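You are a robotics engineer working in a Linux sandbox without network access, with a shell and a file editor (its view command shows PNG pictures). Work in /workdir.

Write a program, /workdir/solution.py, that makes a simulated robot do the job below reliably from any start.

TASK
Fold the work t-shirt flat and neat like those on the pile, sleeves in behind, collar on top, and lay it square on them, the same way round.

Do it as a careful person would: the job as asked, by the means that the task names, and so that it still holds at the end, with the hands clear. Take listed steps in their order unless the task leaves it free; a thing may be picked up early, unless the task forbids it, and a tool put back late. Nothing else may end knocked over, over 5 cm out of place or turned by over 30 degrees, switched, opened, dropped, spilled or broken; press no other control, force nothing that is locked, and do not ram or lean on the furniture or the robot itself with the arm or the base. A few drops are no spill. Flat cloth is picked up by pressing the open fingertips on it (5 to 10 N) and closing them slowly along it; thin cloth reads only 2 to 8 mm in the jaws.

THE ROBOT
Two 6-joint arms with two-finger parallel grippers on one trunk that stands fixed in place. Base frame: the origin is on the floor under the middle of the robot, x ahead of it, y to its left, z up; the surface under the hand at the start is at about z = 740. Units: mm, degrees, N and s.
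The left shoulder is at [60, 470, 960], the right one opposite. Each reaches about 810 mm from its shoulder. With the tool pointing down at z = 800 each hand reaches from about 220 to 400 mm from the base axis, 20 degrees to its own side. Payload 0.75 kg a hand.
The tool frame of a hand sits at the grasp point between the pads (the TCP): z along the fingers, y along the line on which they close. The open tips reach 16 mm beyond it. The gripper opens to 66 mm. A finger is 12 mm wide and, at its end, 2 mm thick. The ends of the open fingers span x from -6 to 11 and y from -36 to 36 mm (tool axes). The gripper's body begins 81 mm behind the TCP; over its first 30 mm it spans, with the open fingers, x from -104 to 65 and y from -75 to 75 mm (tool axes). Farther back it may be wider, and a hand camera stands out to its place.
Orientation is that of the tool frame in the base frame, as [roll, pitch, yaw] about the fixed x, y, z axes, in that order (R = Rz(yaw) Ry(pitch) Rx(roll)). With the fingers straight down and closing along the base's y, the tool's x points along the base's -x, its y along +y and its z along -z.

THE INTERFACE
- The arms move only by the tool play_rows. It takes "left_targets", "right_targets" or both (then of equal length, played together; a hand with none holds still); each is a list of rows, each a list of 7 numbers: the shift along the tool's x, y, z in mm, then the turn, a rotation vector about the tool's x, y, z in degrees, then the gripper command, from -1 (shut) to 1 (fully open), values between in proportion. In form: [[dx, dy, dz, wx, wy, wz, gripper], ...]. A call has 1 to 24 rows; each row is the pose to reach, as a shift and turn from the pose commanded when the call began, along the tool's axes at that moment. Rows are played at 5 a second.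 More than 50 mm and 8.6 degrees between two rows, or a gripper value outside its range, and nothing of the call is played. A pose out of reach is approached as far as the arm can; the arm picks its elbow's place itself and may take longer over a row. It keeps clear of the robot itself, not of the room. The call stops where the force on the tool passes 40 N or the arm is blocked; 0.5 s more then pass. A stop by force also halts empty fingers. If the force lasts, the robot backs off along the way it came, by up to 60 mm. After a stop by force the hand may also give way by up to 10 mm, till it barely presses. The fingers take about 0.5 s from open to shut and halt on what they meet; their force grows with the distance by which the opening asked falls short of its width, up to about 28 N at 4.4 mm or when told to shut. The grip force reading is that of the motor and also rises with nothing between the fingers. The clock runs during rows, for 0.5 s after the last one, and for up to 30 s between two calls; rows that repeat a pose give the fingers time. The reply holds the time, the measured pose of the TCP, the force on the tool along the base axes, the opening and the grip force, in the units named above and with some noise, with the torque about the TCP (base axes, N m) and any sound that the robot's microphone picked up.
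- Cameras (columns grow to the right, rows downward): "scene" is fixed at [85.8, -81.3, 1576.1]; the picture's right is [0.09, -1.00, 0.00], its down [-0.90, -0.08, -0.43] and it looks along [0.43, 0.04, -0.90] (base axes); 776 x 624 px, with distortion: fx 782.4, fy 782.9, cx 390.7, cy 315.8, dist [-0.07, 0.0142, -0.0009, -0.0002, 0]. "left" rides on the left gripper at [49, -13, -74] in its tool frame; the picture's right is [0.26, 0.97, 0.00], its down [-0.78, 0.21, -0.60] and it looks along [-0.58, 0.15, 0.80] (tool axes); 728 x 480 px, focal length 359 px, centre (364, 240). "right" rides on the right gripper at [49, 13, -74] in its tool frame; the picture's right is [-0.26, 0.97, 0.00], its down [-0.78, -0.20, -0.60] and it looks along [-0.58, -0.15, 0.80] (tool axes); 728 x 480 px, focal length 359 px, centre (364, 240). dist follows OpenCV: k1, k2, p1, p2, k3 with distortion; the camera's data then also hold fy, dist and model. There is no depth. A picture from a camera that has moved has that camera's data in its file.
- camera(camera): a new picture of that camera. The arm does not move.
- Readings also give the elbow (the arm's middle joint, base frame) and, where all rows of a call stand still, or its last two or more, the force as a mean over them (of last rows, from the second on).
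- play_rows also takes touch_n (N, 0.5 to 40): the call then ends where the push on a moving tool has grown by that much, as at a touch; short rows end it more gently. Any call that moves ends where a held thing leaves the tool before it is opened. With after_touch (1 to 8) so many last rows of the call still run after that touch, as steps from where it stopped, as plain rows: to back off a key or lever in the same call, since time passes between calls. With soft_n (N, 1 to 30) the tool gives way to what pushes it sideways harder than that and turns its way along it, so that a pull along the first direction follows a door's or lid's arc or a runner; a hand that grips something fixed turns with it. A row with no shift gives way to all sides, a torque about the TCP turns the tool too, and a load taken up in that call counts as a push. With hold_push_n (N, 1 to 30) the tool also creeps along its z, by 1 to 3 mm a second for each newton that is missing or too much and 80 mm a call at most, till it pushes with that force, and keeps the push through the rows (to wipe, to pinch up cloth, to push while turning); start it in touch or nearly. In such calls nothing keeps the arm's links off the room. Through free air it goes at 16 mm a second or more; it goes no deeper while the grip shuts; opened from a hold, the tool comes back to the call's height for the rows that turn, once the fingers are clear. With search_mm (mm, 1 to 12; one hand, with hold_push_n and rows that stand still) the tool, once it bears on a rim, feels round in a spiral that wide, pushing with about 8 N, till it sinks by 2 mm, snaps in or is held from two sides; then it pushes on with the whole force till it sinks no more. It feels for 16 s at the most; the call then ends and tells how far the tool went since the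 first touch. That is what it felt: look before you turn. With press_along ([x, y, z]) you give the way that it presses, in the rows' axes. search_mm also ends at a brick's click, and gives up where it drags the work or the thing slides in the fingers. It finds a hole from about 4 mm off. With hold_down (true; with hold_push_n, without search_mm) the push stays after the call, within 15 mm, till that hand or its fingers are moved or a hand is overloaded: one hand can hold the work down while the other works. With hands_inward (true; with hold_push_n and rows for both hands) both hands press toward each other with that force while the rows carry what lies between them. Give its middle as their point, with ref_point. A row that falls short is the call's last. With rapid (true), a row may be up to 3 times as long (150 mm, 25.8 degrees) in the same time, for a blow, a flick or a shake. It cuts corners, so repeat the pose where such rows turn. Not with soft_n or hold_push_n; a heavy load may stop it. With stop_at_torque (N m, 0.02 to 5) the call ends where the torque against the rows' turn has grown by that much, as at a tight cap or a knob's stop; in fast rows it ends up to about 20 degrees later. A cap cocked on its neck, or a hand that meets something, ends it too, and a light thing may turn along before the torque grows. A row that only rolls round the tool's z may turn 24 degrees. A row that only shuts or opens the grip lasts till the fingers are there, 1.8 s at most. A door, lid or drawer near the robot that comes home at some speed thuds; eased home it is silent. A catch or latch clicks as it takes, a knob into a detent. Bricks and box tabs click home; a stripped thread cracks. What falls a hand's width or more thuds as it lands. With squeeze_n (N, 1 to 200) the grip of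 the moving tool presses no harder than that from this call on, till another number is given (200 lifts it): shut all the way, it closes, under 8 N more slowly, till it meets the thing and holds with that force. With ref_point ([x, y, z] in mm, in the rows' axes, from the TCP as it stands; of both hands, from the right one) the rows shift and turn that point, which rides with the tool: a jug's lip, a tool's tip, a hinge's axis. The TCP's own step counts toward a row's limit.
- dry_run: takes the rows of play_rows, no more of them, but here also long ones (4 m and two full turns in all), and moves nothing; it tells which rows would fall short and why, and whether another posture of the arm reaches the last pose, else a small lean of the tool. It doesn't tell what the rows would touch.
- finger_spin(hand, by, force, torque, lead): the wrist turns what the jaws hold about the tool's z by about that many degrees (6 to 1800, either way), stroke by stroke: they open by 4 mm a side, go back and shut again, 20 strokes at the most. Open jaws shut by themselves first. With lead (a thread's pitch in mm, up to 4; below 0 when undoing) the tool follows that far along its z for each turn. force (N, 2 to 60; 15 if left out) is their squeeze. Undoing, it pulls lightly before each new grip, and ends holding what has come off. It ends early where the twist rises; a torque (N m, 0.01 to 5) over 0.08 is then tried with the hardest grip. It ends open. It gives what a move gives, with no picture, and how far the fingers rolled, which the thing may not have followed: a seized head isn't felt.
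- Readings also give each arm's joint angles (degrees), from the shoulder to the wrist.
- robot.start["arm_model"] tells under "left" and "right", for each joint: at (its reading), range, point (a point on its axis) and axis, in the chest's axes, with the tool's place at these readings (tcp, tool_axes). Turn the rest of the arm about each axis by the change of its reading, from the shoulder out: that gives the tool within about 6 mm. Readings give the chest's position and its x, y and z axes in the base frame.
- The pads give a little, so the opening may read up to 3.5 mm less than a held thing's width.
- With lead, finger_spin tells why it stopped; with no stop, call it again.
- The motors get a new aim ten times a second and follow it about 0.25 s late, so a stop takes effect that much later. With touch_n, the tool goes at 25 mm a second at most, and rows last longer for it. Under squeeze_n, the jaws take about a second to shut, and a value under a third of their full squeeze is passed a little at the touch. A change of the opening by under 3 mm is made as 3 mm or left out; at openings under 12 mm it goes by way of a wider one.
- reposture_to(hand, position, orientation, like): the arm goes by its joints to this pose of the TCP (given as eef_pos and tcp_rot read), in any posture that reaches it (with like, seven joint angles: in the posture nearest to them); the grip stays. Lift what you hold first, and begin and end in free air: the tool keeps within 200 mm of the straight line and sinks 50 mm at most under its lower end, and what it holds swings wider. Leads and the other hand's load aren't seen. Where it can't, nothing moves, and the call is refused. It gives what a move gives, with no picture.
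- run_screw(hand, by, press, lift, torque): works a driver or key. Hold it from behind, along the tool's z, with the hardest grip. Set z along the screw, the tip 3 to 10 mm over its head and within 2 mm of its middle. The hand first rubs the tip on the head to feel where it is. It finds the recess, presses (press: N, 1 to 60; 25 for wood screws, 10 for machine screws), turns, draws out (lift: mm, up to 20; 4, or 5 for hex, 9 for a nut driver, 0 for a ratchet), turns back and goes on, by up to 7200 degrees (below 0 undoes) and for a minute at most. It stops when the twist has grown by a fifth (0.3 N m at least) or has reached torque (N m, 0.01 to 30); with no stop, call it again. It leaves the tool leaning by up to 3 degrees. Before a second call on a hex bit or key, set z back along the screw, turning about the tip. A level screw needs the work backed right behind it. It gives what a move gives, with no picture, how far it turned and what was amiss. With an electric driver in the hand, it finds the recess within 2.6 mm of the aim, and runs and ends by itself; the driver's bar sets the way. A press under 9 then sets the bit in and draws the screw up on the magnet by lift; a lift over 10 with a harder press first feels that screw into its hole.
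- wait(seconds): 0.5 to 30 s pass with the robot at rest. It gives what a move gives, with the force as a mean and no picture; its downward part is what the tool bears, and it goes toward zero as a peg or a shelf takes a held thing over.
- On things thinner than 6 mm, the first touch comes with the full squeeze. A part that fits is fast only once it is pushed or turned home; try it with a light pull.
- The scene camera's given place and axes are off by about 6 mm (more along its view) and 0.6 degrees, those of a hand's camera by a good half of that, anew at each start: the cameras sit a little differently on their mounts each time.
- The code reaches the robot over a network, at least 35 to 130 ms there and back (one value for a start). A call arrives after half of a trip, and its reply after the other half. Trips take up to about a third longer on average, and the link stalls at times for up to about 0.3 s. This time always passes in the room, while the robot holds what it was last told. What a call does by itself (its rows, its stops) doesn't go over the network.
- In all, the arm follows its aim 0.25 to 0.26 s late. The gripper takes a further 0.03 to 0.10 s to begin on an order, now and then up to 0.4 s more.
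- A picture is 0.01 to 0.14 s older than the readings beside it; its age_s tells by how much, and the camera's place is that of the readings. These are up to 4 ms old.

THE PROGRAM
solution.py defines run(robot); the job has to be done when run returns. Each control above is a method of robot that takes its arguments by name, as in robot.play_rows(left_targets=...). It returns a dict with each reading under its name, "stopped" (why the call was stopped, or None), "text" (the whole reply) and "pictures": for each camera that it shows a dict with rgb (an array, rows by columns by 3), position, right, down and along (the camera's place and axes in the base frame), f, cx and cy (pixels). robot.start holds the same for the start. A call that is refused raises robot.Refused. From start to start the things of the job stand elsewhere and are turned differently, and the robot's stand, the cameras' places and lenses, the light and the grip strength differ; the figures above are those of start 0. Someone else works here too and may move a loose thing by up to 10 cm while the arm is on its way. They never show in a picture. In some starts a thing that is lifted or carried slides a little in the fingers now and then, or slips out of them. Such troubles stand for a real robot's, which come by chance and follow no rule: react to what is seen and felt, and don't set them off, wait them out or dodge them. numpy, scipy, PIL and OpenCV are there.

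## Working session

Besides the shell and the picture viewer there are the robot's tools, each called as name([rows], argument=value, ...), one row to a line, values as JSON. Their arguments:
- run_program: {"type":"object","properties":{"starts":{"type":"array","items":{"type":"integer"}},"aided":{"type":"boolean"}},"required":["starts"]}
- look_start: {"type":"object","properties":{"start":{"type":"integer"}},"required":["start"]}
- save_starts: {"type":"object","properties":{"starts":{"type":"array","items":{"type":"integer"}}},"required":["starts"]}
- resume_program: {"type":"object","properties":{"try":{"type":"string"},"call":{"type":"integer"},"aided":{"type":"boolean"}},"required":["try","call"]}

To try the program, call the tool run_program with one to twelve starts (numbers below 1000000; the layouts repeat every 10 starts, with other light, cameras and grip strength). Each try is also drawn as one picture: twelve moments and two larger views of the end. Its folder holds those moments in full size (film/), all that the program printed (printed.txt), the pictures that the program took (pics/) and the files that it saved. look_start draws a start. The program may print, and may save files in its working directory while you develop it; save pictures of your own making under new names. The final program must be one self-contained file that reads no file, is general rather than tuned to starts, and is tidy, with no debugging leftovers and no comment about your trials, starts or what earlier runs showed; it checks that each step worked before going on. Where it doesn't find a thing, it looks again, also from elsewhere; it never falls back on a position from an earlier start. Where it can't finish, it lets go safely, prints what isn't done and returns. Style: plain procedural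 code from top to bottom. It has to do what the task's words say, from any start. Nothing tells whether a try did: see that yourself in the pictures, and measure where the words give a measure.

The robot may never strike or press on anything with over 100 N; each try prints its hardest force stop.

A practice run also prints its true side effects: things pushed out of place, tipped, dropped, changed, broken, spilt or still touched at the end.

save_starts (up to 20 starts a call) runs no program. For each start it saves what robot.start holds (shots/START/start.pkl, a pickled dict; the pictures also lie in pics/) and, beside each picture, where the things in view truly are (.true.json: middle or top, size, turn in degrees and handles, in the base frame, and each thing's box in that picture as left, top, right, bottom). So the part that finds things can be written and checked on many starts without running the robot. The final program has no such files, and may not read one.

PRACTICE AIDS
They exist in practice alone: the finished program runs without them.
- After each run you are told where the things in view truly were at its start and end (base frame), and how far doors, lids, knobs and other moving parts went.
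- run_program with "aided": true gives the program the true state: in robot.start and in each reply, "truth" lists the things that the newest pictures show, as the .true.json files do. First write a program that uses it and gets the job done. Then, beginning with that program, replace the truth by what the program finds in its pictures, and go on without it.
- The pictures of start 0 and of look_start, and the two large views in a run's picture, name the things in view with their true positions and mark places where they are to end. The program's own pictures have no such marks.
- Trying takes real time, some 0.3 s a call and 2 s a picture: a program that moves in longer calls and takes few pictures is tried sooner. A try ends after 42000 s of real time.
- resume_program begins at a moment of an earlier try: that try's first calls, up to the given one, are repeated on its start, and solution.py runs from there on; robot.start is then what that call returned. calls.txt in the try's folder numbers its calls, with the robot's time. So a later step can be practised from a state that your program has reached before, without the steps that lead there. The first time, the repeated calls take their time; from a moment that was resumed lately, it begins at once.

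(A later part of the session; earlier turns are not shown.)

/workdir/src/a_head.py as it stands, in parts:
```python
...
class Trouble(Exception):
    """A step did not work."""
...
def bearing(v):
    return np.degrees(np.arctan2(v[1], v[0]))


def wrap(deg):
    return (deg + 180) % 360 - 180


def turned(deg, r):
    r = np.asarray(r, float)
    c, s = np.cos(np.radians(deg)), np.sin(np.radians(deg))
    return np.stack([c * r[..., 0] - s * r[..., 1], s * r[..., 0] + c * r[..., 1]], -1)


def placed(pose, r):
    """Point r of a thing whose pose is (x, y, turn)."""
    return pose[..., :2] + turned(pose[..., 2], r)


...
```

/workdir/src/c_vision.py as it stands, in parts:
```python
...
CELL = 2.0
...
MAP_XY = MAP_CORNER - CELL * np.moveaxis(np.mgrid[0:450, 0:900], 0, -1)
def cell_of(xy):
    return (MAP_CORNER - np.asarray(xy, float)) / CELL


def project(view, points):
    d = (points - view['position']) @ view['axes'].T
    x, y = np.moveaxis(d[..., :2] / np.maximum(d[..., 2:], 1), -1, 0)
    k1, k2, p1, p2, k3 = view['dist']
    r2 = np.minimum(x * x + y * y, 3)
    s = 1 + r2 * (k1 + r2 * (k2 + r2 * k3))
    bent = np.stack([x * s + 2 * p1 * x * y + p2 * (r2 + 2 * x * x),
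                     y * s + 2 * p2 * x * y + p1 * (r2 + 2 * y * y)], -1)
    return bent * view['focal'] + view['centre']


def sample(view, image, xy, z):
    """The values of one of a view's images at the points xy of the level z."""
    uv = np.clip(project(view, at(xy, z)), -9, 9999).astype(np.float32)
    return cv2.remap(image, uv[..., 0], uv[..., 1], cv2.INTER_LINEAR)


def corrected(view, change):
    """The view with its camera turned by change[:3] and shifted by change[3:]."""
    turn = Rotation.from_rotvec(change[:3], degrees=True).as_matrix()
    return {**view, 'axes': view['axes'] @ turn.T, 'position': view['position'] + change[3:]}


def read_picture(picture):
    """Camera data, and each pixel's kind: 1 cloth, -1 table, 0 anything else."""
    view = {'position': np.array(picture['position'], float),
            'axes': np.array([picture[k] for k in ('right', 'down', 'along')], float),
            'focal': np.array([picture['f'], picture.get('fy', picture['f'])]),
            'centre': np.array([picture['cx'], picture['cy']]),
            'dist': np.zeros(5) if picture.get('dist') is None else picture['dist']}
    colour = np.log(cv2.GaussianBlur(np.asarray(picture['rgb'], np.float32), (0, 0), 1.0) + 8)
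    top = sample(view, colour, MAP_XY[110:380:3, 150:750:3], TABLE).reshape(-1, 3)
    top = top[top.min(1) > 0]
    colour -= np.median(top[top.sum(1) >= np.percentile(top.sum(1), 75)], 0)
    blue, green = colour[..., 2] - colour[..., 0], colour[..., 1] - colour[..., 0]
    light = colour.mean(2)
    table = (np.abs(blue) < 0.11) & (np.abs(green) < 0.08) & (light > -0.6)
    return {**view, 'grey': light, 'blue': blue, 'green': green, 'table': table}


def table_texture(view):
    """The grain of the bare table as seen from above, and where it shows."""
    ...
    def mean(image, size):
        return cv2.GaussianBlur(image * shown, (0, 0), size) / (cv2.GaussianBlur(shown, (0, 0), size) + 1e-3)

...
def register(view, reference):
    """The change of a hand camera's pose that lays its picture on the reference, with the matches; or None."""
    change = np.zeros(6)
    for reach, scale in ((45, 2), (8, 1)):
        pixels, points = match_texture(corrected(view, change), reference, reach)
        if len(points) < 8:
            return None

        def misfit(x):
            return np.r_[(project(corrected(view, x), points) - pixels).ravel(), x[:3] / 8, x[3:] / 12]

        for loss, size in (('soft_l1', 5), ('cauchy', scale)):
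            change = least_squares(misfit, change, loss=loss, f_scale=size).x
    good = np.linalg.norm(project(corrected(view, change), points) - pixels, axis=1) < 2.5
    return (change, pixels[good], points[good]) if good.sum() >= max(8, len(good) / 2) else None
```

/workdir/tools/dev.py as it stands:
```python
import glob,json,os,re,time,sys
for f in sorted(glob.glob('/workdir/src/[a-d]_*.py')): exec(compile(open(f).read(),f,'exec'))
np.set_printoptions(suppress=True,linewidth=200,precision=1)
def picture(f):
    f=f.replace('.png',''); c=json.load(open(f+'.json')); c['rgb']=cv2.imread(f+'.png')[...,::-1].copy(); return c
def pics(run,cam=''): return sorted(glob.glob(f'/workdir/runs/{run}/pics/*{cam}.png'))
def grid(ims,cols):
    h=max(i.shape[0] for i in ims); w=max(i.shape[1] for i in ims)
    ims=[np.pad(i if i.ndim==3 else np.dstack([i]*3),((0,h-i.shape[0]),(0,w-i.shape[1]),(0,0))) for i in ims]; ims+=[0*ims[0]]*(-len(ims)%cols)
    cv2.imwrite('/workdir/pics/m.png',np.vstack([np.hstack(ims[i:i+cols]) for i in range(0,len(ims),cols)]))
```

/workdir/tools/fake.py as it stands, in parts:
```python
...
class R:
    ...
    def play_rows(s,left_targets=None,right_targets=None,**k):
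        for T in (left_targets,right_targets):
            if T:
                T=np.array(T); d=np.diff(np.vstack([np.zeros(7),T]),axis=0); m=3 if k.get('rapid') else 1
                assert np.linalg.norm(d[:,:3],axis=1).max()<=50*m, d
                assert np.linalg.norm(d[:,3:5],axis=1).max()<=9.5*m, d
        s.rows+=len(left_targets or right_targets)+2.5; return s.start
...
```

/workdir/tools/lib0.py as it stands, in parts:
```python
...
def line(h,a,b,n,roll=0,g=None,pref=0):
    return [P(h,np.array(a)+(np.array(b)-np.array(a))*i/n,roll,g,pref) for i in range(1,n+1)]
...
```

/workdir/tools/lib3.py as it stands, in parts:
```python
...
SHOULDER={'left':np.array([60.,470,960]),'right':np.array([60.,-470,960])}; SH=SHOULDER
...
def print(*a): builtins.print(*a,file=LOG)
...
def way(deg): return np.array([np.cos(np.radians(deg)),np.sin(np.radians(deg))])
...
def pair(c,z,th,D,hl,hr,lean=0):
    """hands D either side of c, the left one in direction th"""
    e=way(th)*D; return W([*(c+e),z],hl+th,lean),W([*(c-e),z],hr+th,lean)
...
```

View /workdir/pics/m.png

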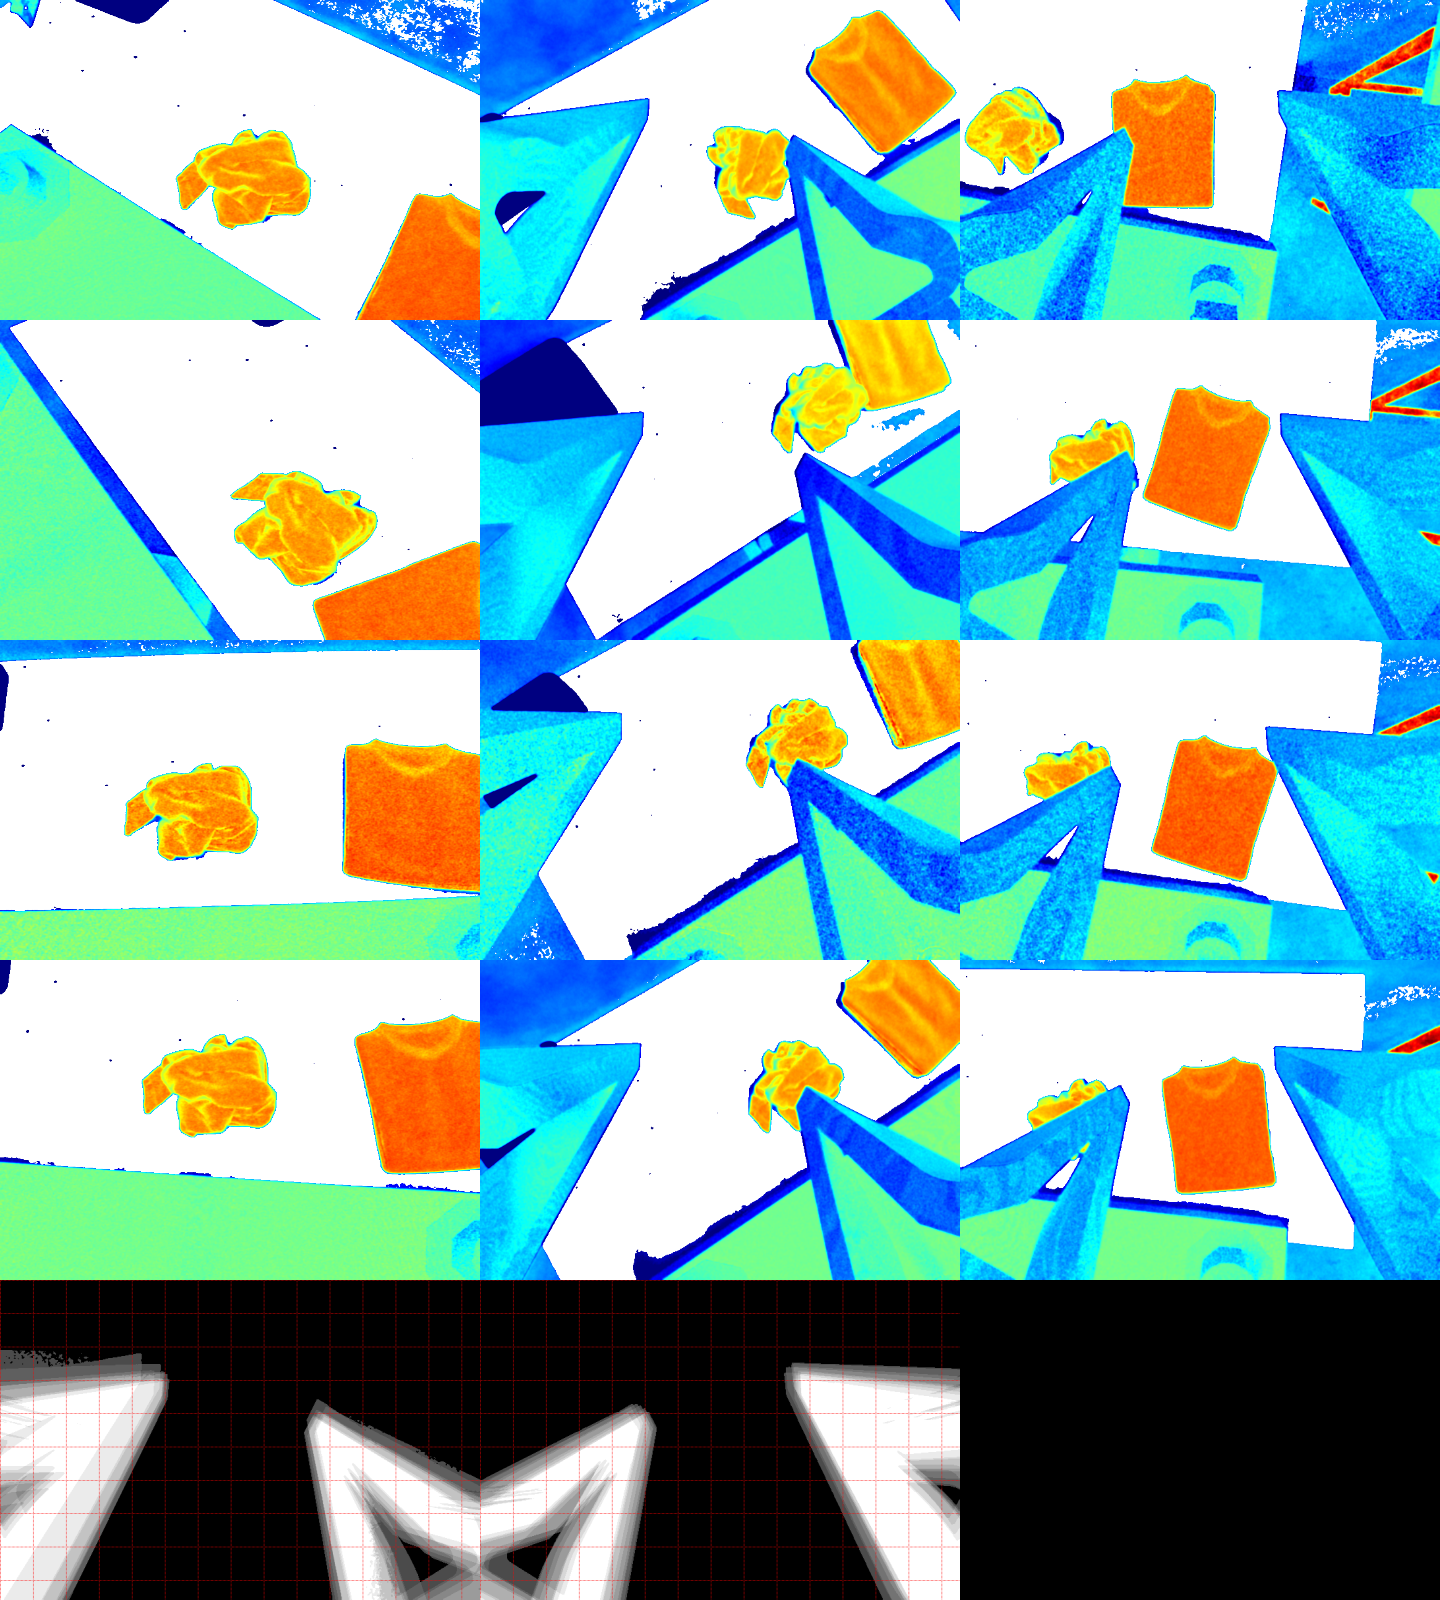

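```bash
cd /workdir
cat > src/b_motion.py <<'E'

# ---------------------------------------------------------------- moving the hands
# A hand's aim is [x, y, z, head, lean x, lean y, grip]: the jaws close across the heading, and the
# fingertips lean away from straight down by the lean vector.

TIP = 16.0
HAND_POINTS = np.array([[x, y, z] for x in (-104, 0, 68) for y in (-75, 0, 75) for z in (-81, -96, -111)]
                       + [[-135, 0, -125], [75, 0, -65], [45, 0, -170], [0, 45, -170], [0, -45, -170]], float)


def azimuth(hand, p):
    return bearing(np.asarray(p[:2]) - SHOULDER[hand][:2])


def tool_axes(head, lean):
    turn = Rotation.from_rotvec([lean[1], -lean[0], 0], degrees=True) * Rotation.from_euler('z', head, degrees=True)
    return turn.as_matrix() * [-1, 1, -1]


def pointing(lean):
    tilt = np.radians(np.hypot(*lean))
    return np.append(np.radians(lean) * np.sinc(tilt / np.pi), -np.cos(tilt))


def reaches(hand, p, lean):
    """Whether the arm's links and joint ranges allow this pose."""
    upper, fore = 305.8, 300.0
    wrist = p - 200 * pointing(lean) - SHOULDER[hand]
    out, span = np.hypot(*wrist[:2]), np.linalg.norm(wrist)
    if not 150 < span < 597 or out < 60:
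        return False
    rise = np.arctan2(wrist[2], out) + np.arccos((upper ** 2 + span ** 2 - fore ** 2) / (2 * upper * span))
    forearm = (wrist - upper * np.append(wrist[:2] / out * np.cos(rise), np.sin(rise))) / fore
    return 10.5 < np.degrees(rise) < 170 and forearm @ pointing(lean) > np.cos(np.radians(119))


def clears(p, head, lean):
    """Whether the hand's body stays off the table and off the platform that the arms stand on."""
    body = p + HAND_POINTS @ tool_axes(head, lean).T
    return body[:, 2].min() > TABLE + 15 and ((body[:, 0] > 188) | (body[:, 2] > 848)).all()


def least_lean(hand, p, lean):
    """The lean, with as much added outward as the reach to p needs."""
    out = way(azimuth(hand, p))
    for extra in range(125):
        if reaches(hand, p, lean + extra * out):
            return lean + extra * out
    raise Trouble(f'the {hand} hand cannot reach {np.round(p)}')


def measured(hand):
    return np.array(state['reply'][hand + '_eef_pos'], float)


def width(hand):
    return state['reply'][hand + '_grip_width']


def aim(hand):
    return state[hand][:3].copy()


def adopt_reading(hand, grip):
    """Takes the measured pose for the aim."""
    p = measured(hand)
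    axes = Rotation.from_euler('xyz', state['reply'][hand + '_tcp_rot'], degrees=True).as_matrix()
    z = axes[:, 2]
    lean = way(bearing(z)) * np.degrees(np.arctan2(np.hypot(*z[:2]), -z[2]))
    x = Rotation.from_rotvec([-lean[1], lean[0], 0], degrees=True).apply(-axes[:, 0])
    state[hand] = np.array([*p, azimuth(hand, p) + wrap(bearing(x) - azimuth(hand, p)), *lean, grip])


def goal(p=None, head=None, lean=None, grip=None):
    """A waypoint. What is left out stays; a plain number as lean means away from the shoulder."""
    return p, head, lean, grip


def next_aim(hand, last, waypoint):
    p, head, lean, grip = waypoint
    new = last.copy()
    if p is not None:
        new[:3] = p
    out = azimuth(hand, new)
    new[3] = np.clip(last[3] if head is None else head, out - 171, out + 171)
    if lean is not None:
        new[4:6] = lean * way(out) if np.isscalar(lean) else lean
    new[4:6] = least_lean(hand, new[:3], new[4:6])
    if grip is not None:
        new[6] = grip
    return new


def rows_between(starts, ends, step, turn):
    """Equally many aims for each hand, no farther apart than a row may be."""
    count = 1
    while True:
        rows, excess = {}, 0
        for hand in starts:
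            rows[hand] = np.linspace(starts[hand], ends[hand], count + 1)
            for row in rows[hand][1:-1]:
                row[4:6] = least_lean(hand, row[:3], row[4:6])
            change = np.diff(rows[hand], axis=0)
            turns = Rotation.from_matrix([tool_axes(row[3], row[4:6]) for row in rows[hand]])
            angle = np.degrees((turns[:-1].inv() * turns[1:]).magnitude().max())
            limit = turn if change[:, [0, 1, 2, 4, 5]].any() else 23
            excess = max(excess, np.linalg.norm(change[:, :3], axis=1).max() / step,
                         np.abs(change[:, 3]).max() / 30, angle / limit)
        if excess <= 1:
            return {hand: list(rows[hand][1:]) for hand in rows}
        if count > 200:
            raise Trouble('no smooth way to the pose')
        count = max(count + 1, int(count * min(excess, 4)))


def play(rows, rapid):
    targets = {}
    for hand in rows:
        axes = tool_axes(state[hand][3], state[hand][4:6])
        targets[hand + '_targets'] = [
            [*(axes.T @ (row[:3] - aim(hand))).tolist(),
             *Rotation.from_matrix(axes.T @ tool_axes(row[3], row[4:6])).as_rotvec(degrees=True).tolist(),
             float(row[6])] for row in rows[hand]]
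    try:
        reply = state['reply'] = state['robot'].play_rows(**targets, rapid=rapid)
    except state['robot'].Refused as refusal:
        raise Trouble(f'a move was refused: {refusal}')
    for hand in rows:
        state[hand] = rows[hand][-1].copy()
    trace_move(rows)  #D
    if reply['stopped'] or 'short by' in reply['text']:
        for hand in rows:
            adopt_reading(hand, state[hand][6])
        raise Trouble(reply['stopped'] or 'a pose was out of reach')


def move(step=45, rapid=False, **ways):
    """Takes the hands (left=, right=) together through their lists of waypoints."""
    last = {hand: state[hand] for hand in ways}
    rows = {hand: [] for hand in ways}
    for i in range(max(map(len, ways.values()))):
        new = {hand: next_aim(hand, last[hand], ways[hand][i] if i < len(ways[hand]) else goal()) for hand in ways}
        for hand, part in rows_between(last, new, *((85, 17) if rapid else (step, 8))).items():
            rows[hand] += part
        last = new
    for first in range(0, max(map(len, rows.values())), 24):
        play({hand: rows[hand][first:first + 24] for hand in rows}, rapid)


def shift(hands, by):
    move(**{hand: [goal(aim(hand) + by)] for hand in hands})


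def press(hands):
    """Lowers the hands till they lag behind their aims, which the soft joints turn into a light push."""
    for _ in range(4):
        lag = {hand: measured(hand)[2] - aim(hand)[2] for hand in hands}
        ways = {hand: [goal(aim(hand) - [0, 0, min(12, 11 - lag[hand])]), goal()] for hand in hands if lag[hand] < 7}
        if not ways:
            return
        move(**ways)


def shut(hands):
    """Closes the fingers slowly. The slight rocking keeps a row from waiting on jaws that cloth has halted."""
    poses = {hand: state[hand].copy() for hand in hands}
    for _ in range(4):
        ways = {}
        for hand, pose in poses.items():
            grips = [*np.linspace(min(1, width(hand) / 33 - 1), -1, 6), -1, -1]
            ways[hand] = [goal(pose[:3] - [0, 0, 0.3 * (i % 2)], pose[3], pose[4:6], g) for i, g in enumerate(grips)]
        try:
            return move(**ways)
        except Trouble:
            continue
    raise Trouble('the fingers did not close')


def check_hold(hands):
    for hand in hands:
        if width(hand) < 0.6:
            raise Trouble(f'the {hand} hand holds no cloth')


def release(hands, up=120):
    steps = ((0.5, -0.3), (1, 0.3), (10, 0.3), (up, 1))
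    move(**{hand: [goal(aim(hand) + [0, 0, rise], grip=grip) for rise, grip in steps] for hand in hands})

E
python3 - <<'E'
s=open('/workdir/src/c_vision.py').read()
s=s.replace("""    return {**view, 'grey': light, 'blue': blue, 'green': green, 'table': table}
""","""    cloth = cv2.morphologyEx((cv2.GaussianBlur(blue, (0, 0), 1.0) > 0.38).astype(np.uint8), cv2.MORPH_OPEN, disc(2))
    cloth = cv2.dilate(cloth, disc(2)) & (light < -0.45)
    kind = np.where(cloth, 1, np.where((blue < 0.16) & (light > -0.75), -1, 0)).astype(np.float32)
    return {**view, 'grey': light, 'blue': blue, 'table': table, 'kind': kind}
""")
s=s.replace("def project(view","""def disc(radius):
    return cv2.getStructuringElement(cv2.MORPH_ELLIPSE, (2 * radius + 1, 2 * radius + 1))


def lookup(chart, xy):
    cell = np.clip(np.rint(cell_of(xy)).astype(int), 0, np.array(chart.shape) - 1)
    return chart[cell[..., 0], cell[..., 1]]


def project(view""")
s+='''

def take_view(camera):
    """A new picture, or None where a hand's picture cannot be laid on the table's grain."""
    view = read_picture(state['robot'].camera(camera=camera)['pictures'][camera])
    trace_picture(camera)  #D
    if camera != 'scene':
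        found = register(view, state['grain'])
        if found is None:
            return None
        view = {**corrected(view, found), 'change': found, 'read_at': view['position']}
    state['grain'] = np.where(state['grain'] == 0, table_texture(view)[0], state['grain'])
    return view


def chart_of(views, *levels):
    """The kinds on the map, from the first view that knows; cloth only where it shows at all the levels."""
    chart = np.zeros(MAP_XY.shape[:2], np.float32)
    for view in views:
        kind = np.min([sample(view, view['kind'], MAP_XY, z) for z in levels], axis=0)
        doubt = cv2.dilate(cv2.erode((np.abs(chart) < 0.5).astype(np.uint8), disc(2)), disc(3))
        chart = np.where((doubt > 0) & (np.abs(kind) > np.abs(chart)), kind, chart)
    return chart

'''
s=s.replace("    return (change, pixels[good], points[good]) if good.sum()","    return change if good.sum()").replace(", with the matches; or None",", or None")
open('/workdir/src/c_vision.py','w').write(s)
E
cat > src/d_find.py <<'E'

# ---------------------------------------------------------------- finding the pile and the shirt

# Outline of a folded shirt, its collar toward +x.
PILE_OUTLINE = np.array([[-173, -136], [147, -136], [173, -72], [160, -35], [160, 35], [173, 72], [147, 136],
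                         [-173, 136]], float)


def outline_points(polygon, gap=12):
    """Points along an anticlockwise polygon, and the outward normals there."""
    points, normals = [], []
    for a, b in zip(polygon, np.roll(polygon, -1, axis=0)):
        length = np.linalg.norm(b - a)
        count = max(1, round(length / gap))
        points += [a + (b - a) * (i + 0.5) / count for i in range(count)]
        normals += [turned(-90, b - a) / length] * count
    return np.array(points), np.array(normals)


def pose_grid(centre, spans, steps):
    ranges = [c + np.arange(-span, span + step / 2, step) for c, span, step in zip(centre, spans, steps)]
    return np.stack(np.meshgrid(*ranges), -1).reshape(-1, 3)


def fit_pile(views, top, near=None):
    """The pose of the pile, as (x, y, direction of the collar), and the share of its outline that shows."""
    chart = chart_of(views, TABLE + 6, top)

    def scores(poses, margin, gap):
        points, normals = outline_points(PILE_OUTLINE, gap)
        smooth = cv2.GaussianBlur(chart, (0, 0), margin / CELL / 2)
        parts = [(lookup(smooth, placed(some[:, None], points - margin * normals))
                  - lookup(smooth, placed(some[:, None], points + margin * normals))).mean(1) / 2
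                 for some in np.array_split(poses, len(poses) // 4000 + 1)]
        return np.concatenate(parts)

    poses = pose_grid((480, -250, 0), (260, 450, 90), (14, 14, 6)) if near is None else \
        pose_grid(near, (130, 130, 36), (10, 10, 4))
    pose = poses[scores(poses, 18, 40).argmax()]
    best = []
    for pose in [pose] + ([pose + [0, 0, 180]] if near is None else []):
        for margin, size in ((10, 4), (5, 1.5)):
            poses = pose_grid(pose, (5 * size, 5 * size, 1.5 * size), (size, size, 0.3 * size))
            score = scores(poses, margin, 12)
            pose = poses[score.argmax()]
        best.append((score.max(), np.array([*pose[:2], wrap(pose[2])])))
    score, pose = max(best, key=lambda pair: pair[0])
    return pose, score


def shirt_mask(views, pile):
    """The map cells of the largest piece of cloth beside the pile."""
    chart = chart_of(views, TABLE + 5)
    hidden = np.zeros(chart.shape, np.uint8)
    outline = placed(pile, [[180, 142], [-180, 142], [-180, -142], [180, -142]])
    for view in views:
        eye = view['position']
        shadow = eye[:2] + (outline - eye[:2]) * (eye[2] - TABLE) / (eye[2] - PILE_TOP)
        hull = cv2.convexHull(cell_of(np.r_[outline, shadow])[:, ::-1].astype(np.int32))
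        cv2.fillConvexPoly(hidden, hull, 1)
    cloth = (chart > 0.3) & (cv2.dilate(hidden, disc(5)) == 0) & (MAP_XY[..., 0] > 150) & (MAP_XY[..., 0] < 820)
    cloth = cv2.morphologyEx(cloth.astype(np.uint8), cv2.MORPH_OPEN, disc(2))
    contours = cv2.findContours(cloth, cv2.RETR_EXTERNAL, cv2.CHAIN_APPROX_NONE)[0]
    largest = max(contours, key=cv2.contourArea, default=None)
    if largest is None or cv2.contourArea(largest) * CELL ** 2 < 10000:
        raise Trouble('the shirt was not seen')
    return cv2.drawContours(np.zeros_like(cloth), [largest], 0, 1, -1)


def border_of(mask):
    """The border of a mask as points, anticlockwise."""
    contour = max(cv2.findContours(mask, cv2.RETR_EXTERNAL, cv2.CHAIN_APPROX_NONE)[0], key=len)[:, 0]
    points = MAP_XY[contour[:, 1], contour[:, 0]]
    return points if cv2.contourArea(points.astype(np.float32), True) > 0 else points[::-1]


def tips_of(mask, toward):
    """Places to pinch the ends that stick out, best first, each with the direction into the cloth.
    Ends that lie toward the given vector count more."""
    border, inside = border_of(mask), MAP_XY[mask > 0]
    body = cv2.morphologyEx(mask, cv2.MORPH_OPEN, disc(17))
    jutting = np.minimum(lookup(cv2.distanceTransform(1 - body, cv2.DIST_L2, 5), border) * CELL, 60)
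    score = np.linalg.norm(border - inside.mean(0), axis=1) + jutting + border @ toward
    tips = []
    while len(tips) < 6 and score.max() > -np.inf:
        tip = border[score.argmax()]
        inward = bearing(inside[np.linalg.norm(inside - tip, axis=1) < 45].mean(0) - tip)
        tips.append((tip + 20 * way(inward), inward))
        score[np.linalg.norm(border - tip, axis=1) < 90] = -np.inf
    return tips

E
cat >> tools/dev.py <<'E'
def views_of(files,grain=None):
    out=[]; state['grain']=np.zeros(MAP_XY.shape[:2],np.float32) if grain is None else grain
    class R:
        def camera(s,camera): return {'pictures':{camera:picture(f)}}
    state['robot']=R()
    for f in files:
        v=take_view(f[:-4].split('_')[-1])
        if v is not None: v['file']=f; out.append(v)
    return out
def trace_picture(*a): pass
def photo(views,z=745):
    out=np.zeros(MAP_XY.shape[:2]+(3,),np.uint8); have=np.zeros(MAP_XY.shape[:2],bool)
    for v in views:
        im=cv2.imread(v['file']); k=sample(v,np.abs(v['kind']),MAP_XY,z); k=cv2.morphologyEx((k>.5).astype(np.uint8),cv2.MORPH_CLOSE,disc(3))>0
        b=v['kind']>0; g=130/np.median(im[...,0][b]) if b.any() else 1
        t=np.clip(sample(v,im,MAP_XY,z)*g,0,255).astype(np.uint8); m=(k&~have)|(~have&(out.sum(2)==0)); out[m]=t[m]; have|=k
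    return out
def px(p): return tuple(int(round(x)) for x in cell_of(p)[::-1])
def poly(im,P,c=(0,0,255),closed=True): cv2.polylines(im,[np.array([px(p) for p in P])],closed,c,1)
E
cat > /tmp/r.py <<'E'
exec(open('/workdir/tools/dev.py').read())
ims=[]
H=[(501,-427,-69),(399,-268,-80),(399,-308,-74),(491,-438,-102),(452,-245,-80),(386,-465,-87),(403,-433,-98),(405,-367,-103),(411,-416,-78),(455,-424,-100)]
T=[(373,32),(245,254),(280,273),(388,5),(382,270),(355,133),(384,124),(310,220),(340,140),(406,150)]
for s in range(10):
    F=pics(f'041_start{s}'); V=views_of([[f for f in F if 'scene' in f][-1],[f for f in F if 'right' in f][1],[f for f in F if 'left' in f][1]])
    t=time.time(); p,sc=fit_pile(V,PILE_TOP-2); t=time.time()-t; m=shirt_mask(V,p); tips=tips_of(m,[0,.2])
    print(s,len(V),p-H[s]-[0,0,90],round(sc,2),round(t,1),tips[0][0]-20*way(tips[0][1])-T[s],round(tips[0][1]))
    im=photo(V); poly(im,placed(p,PILE_OUTLINE)); poly(im,border_of(m),(0,255,0))
    for i,(q,a) in enumerate(tips[:2]): cv2.circle(im,px(q),4-2*i,(0,0,255),-1); poly(im,[q,q+40*way(a)])
    ims.append(im[120:430,270:800])
grid(ims,3)
E
python3 /tmp/r.py
```

```text
0 3 [ 5.   3.  -1.1] 0.78 0.5 [-3. -6.] -4
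1 3 [10.  -6.  -1.3] 0.65 0.5 [ -3. -16.] 11
2 3 [ 5.5  0.  -1.2] 0.75 0.4 [-10.  -3.] -16
3 3 [-2.5 15.5 -1.2] 0.74 0.4 [-18.   9.] -22
4 3 [ -2.  -11.   -1.2] 0.74 0.4 [-18. -14.] -17
5 3 [-5.  -5.5 -1.8] 0.64 0.5 [-15. -11.] -18
6 3 [-15.   -2.5  -1.2] 0.74 0.4 [-30. -10.] -28
7 3 [ -3.  -18.5  -0.9] 0.62 0.4 [-14. -22.] -17
8 3 [-6.5  0.  -0.8] 0.75 0.4 [-20. -10.] -23
9 3 [-20.5  -8.5  -1.2] 0.6 0.4 [-32. -10.] -16
```

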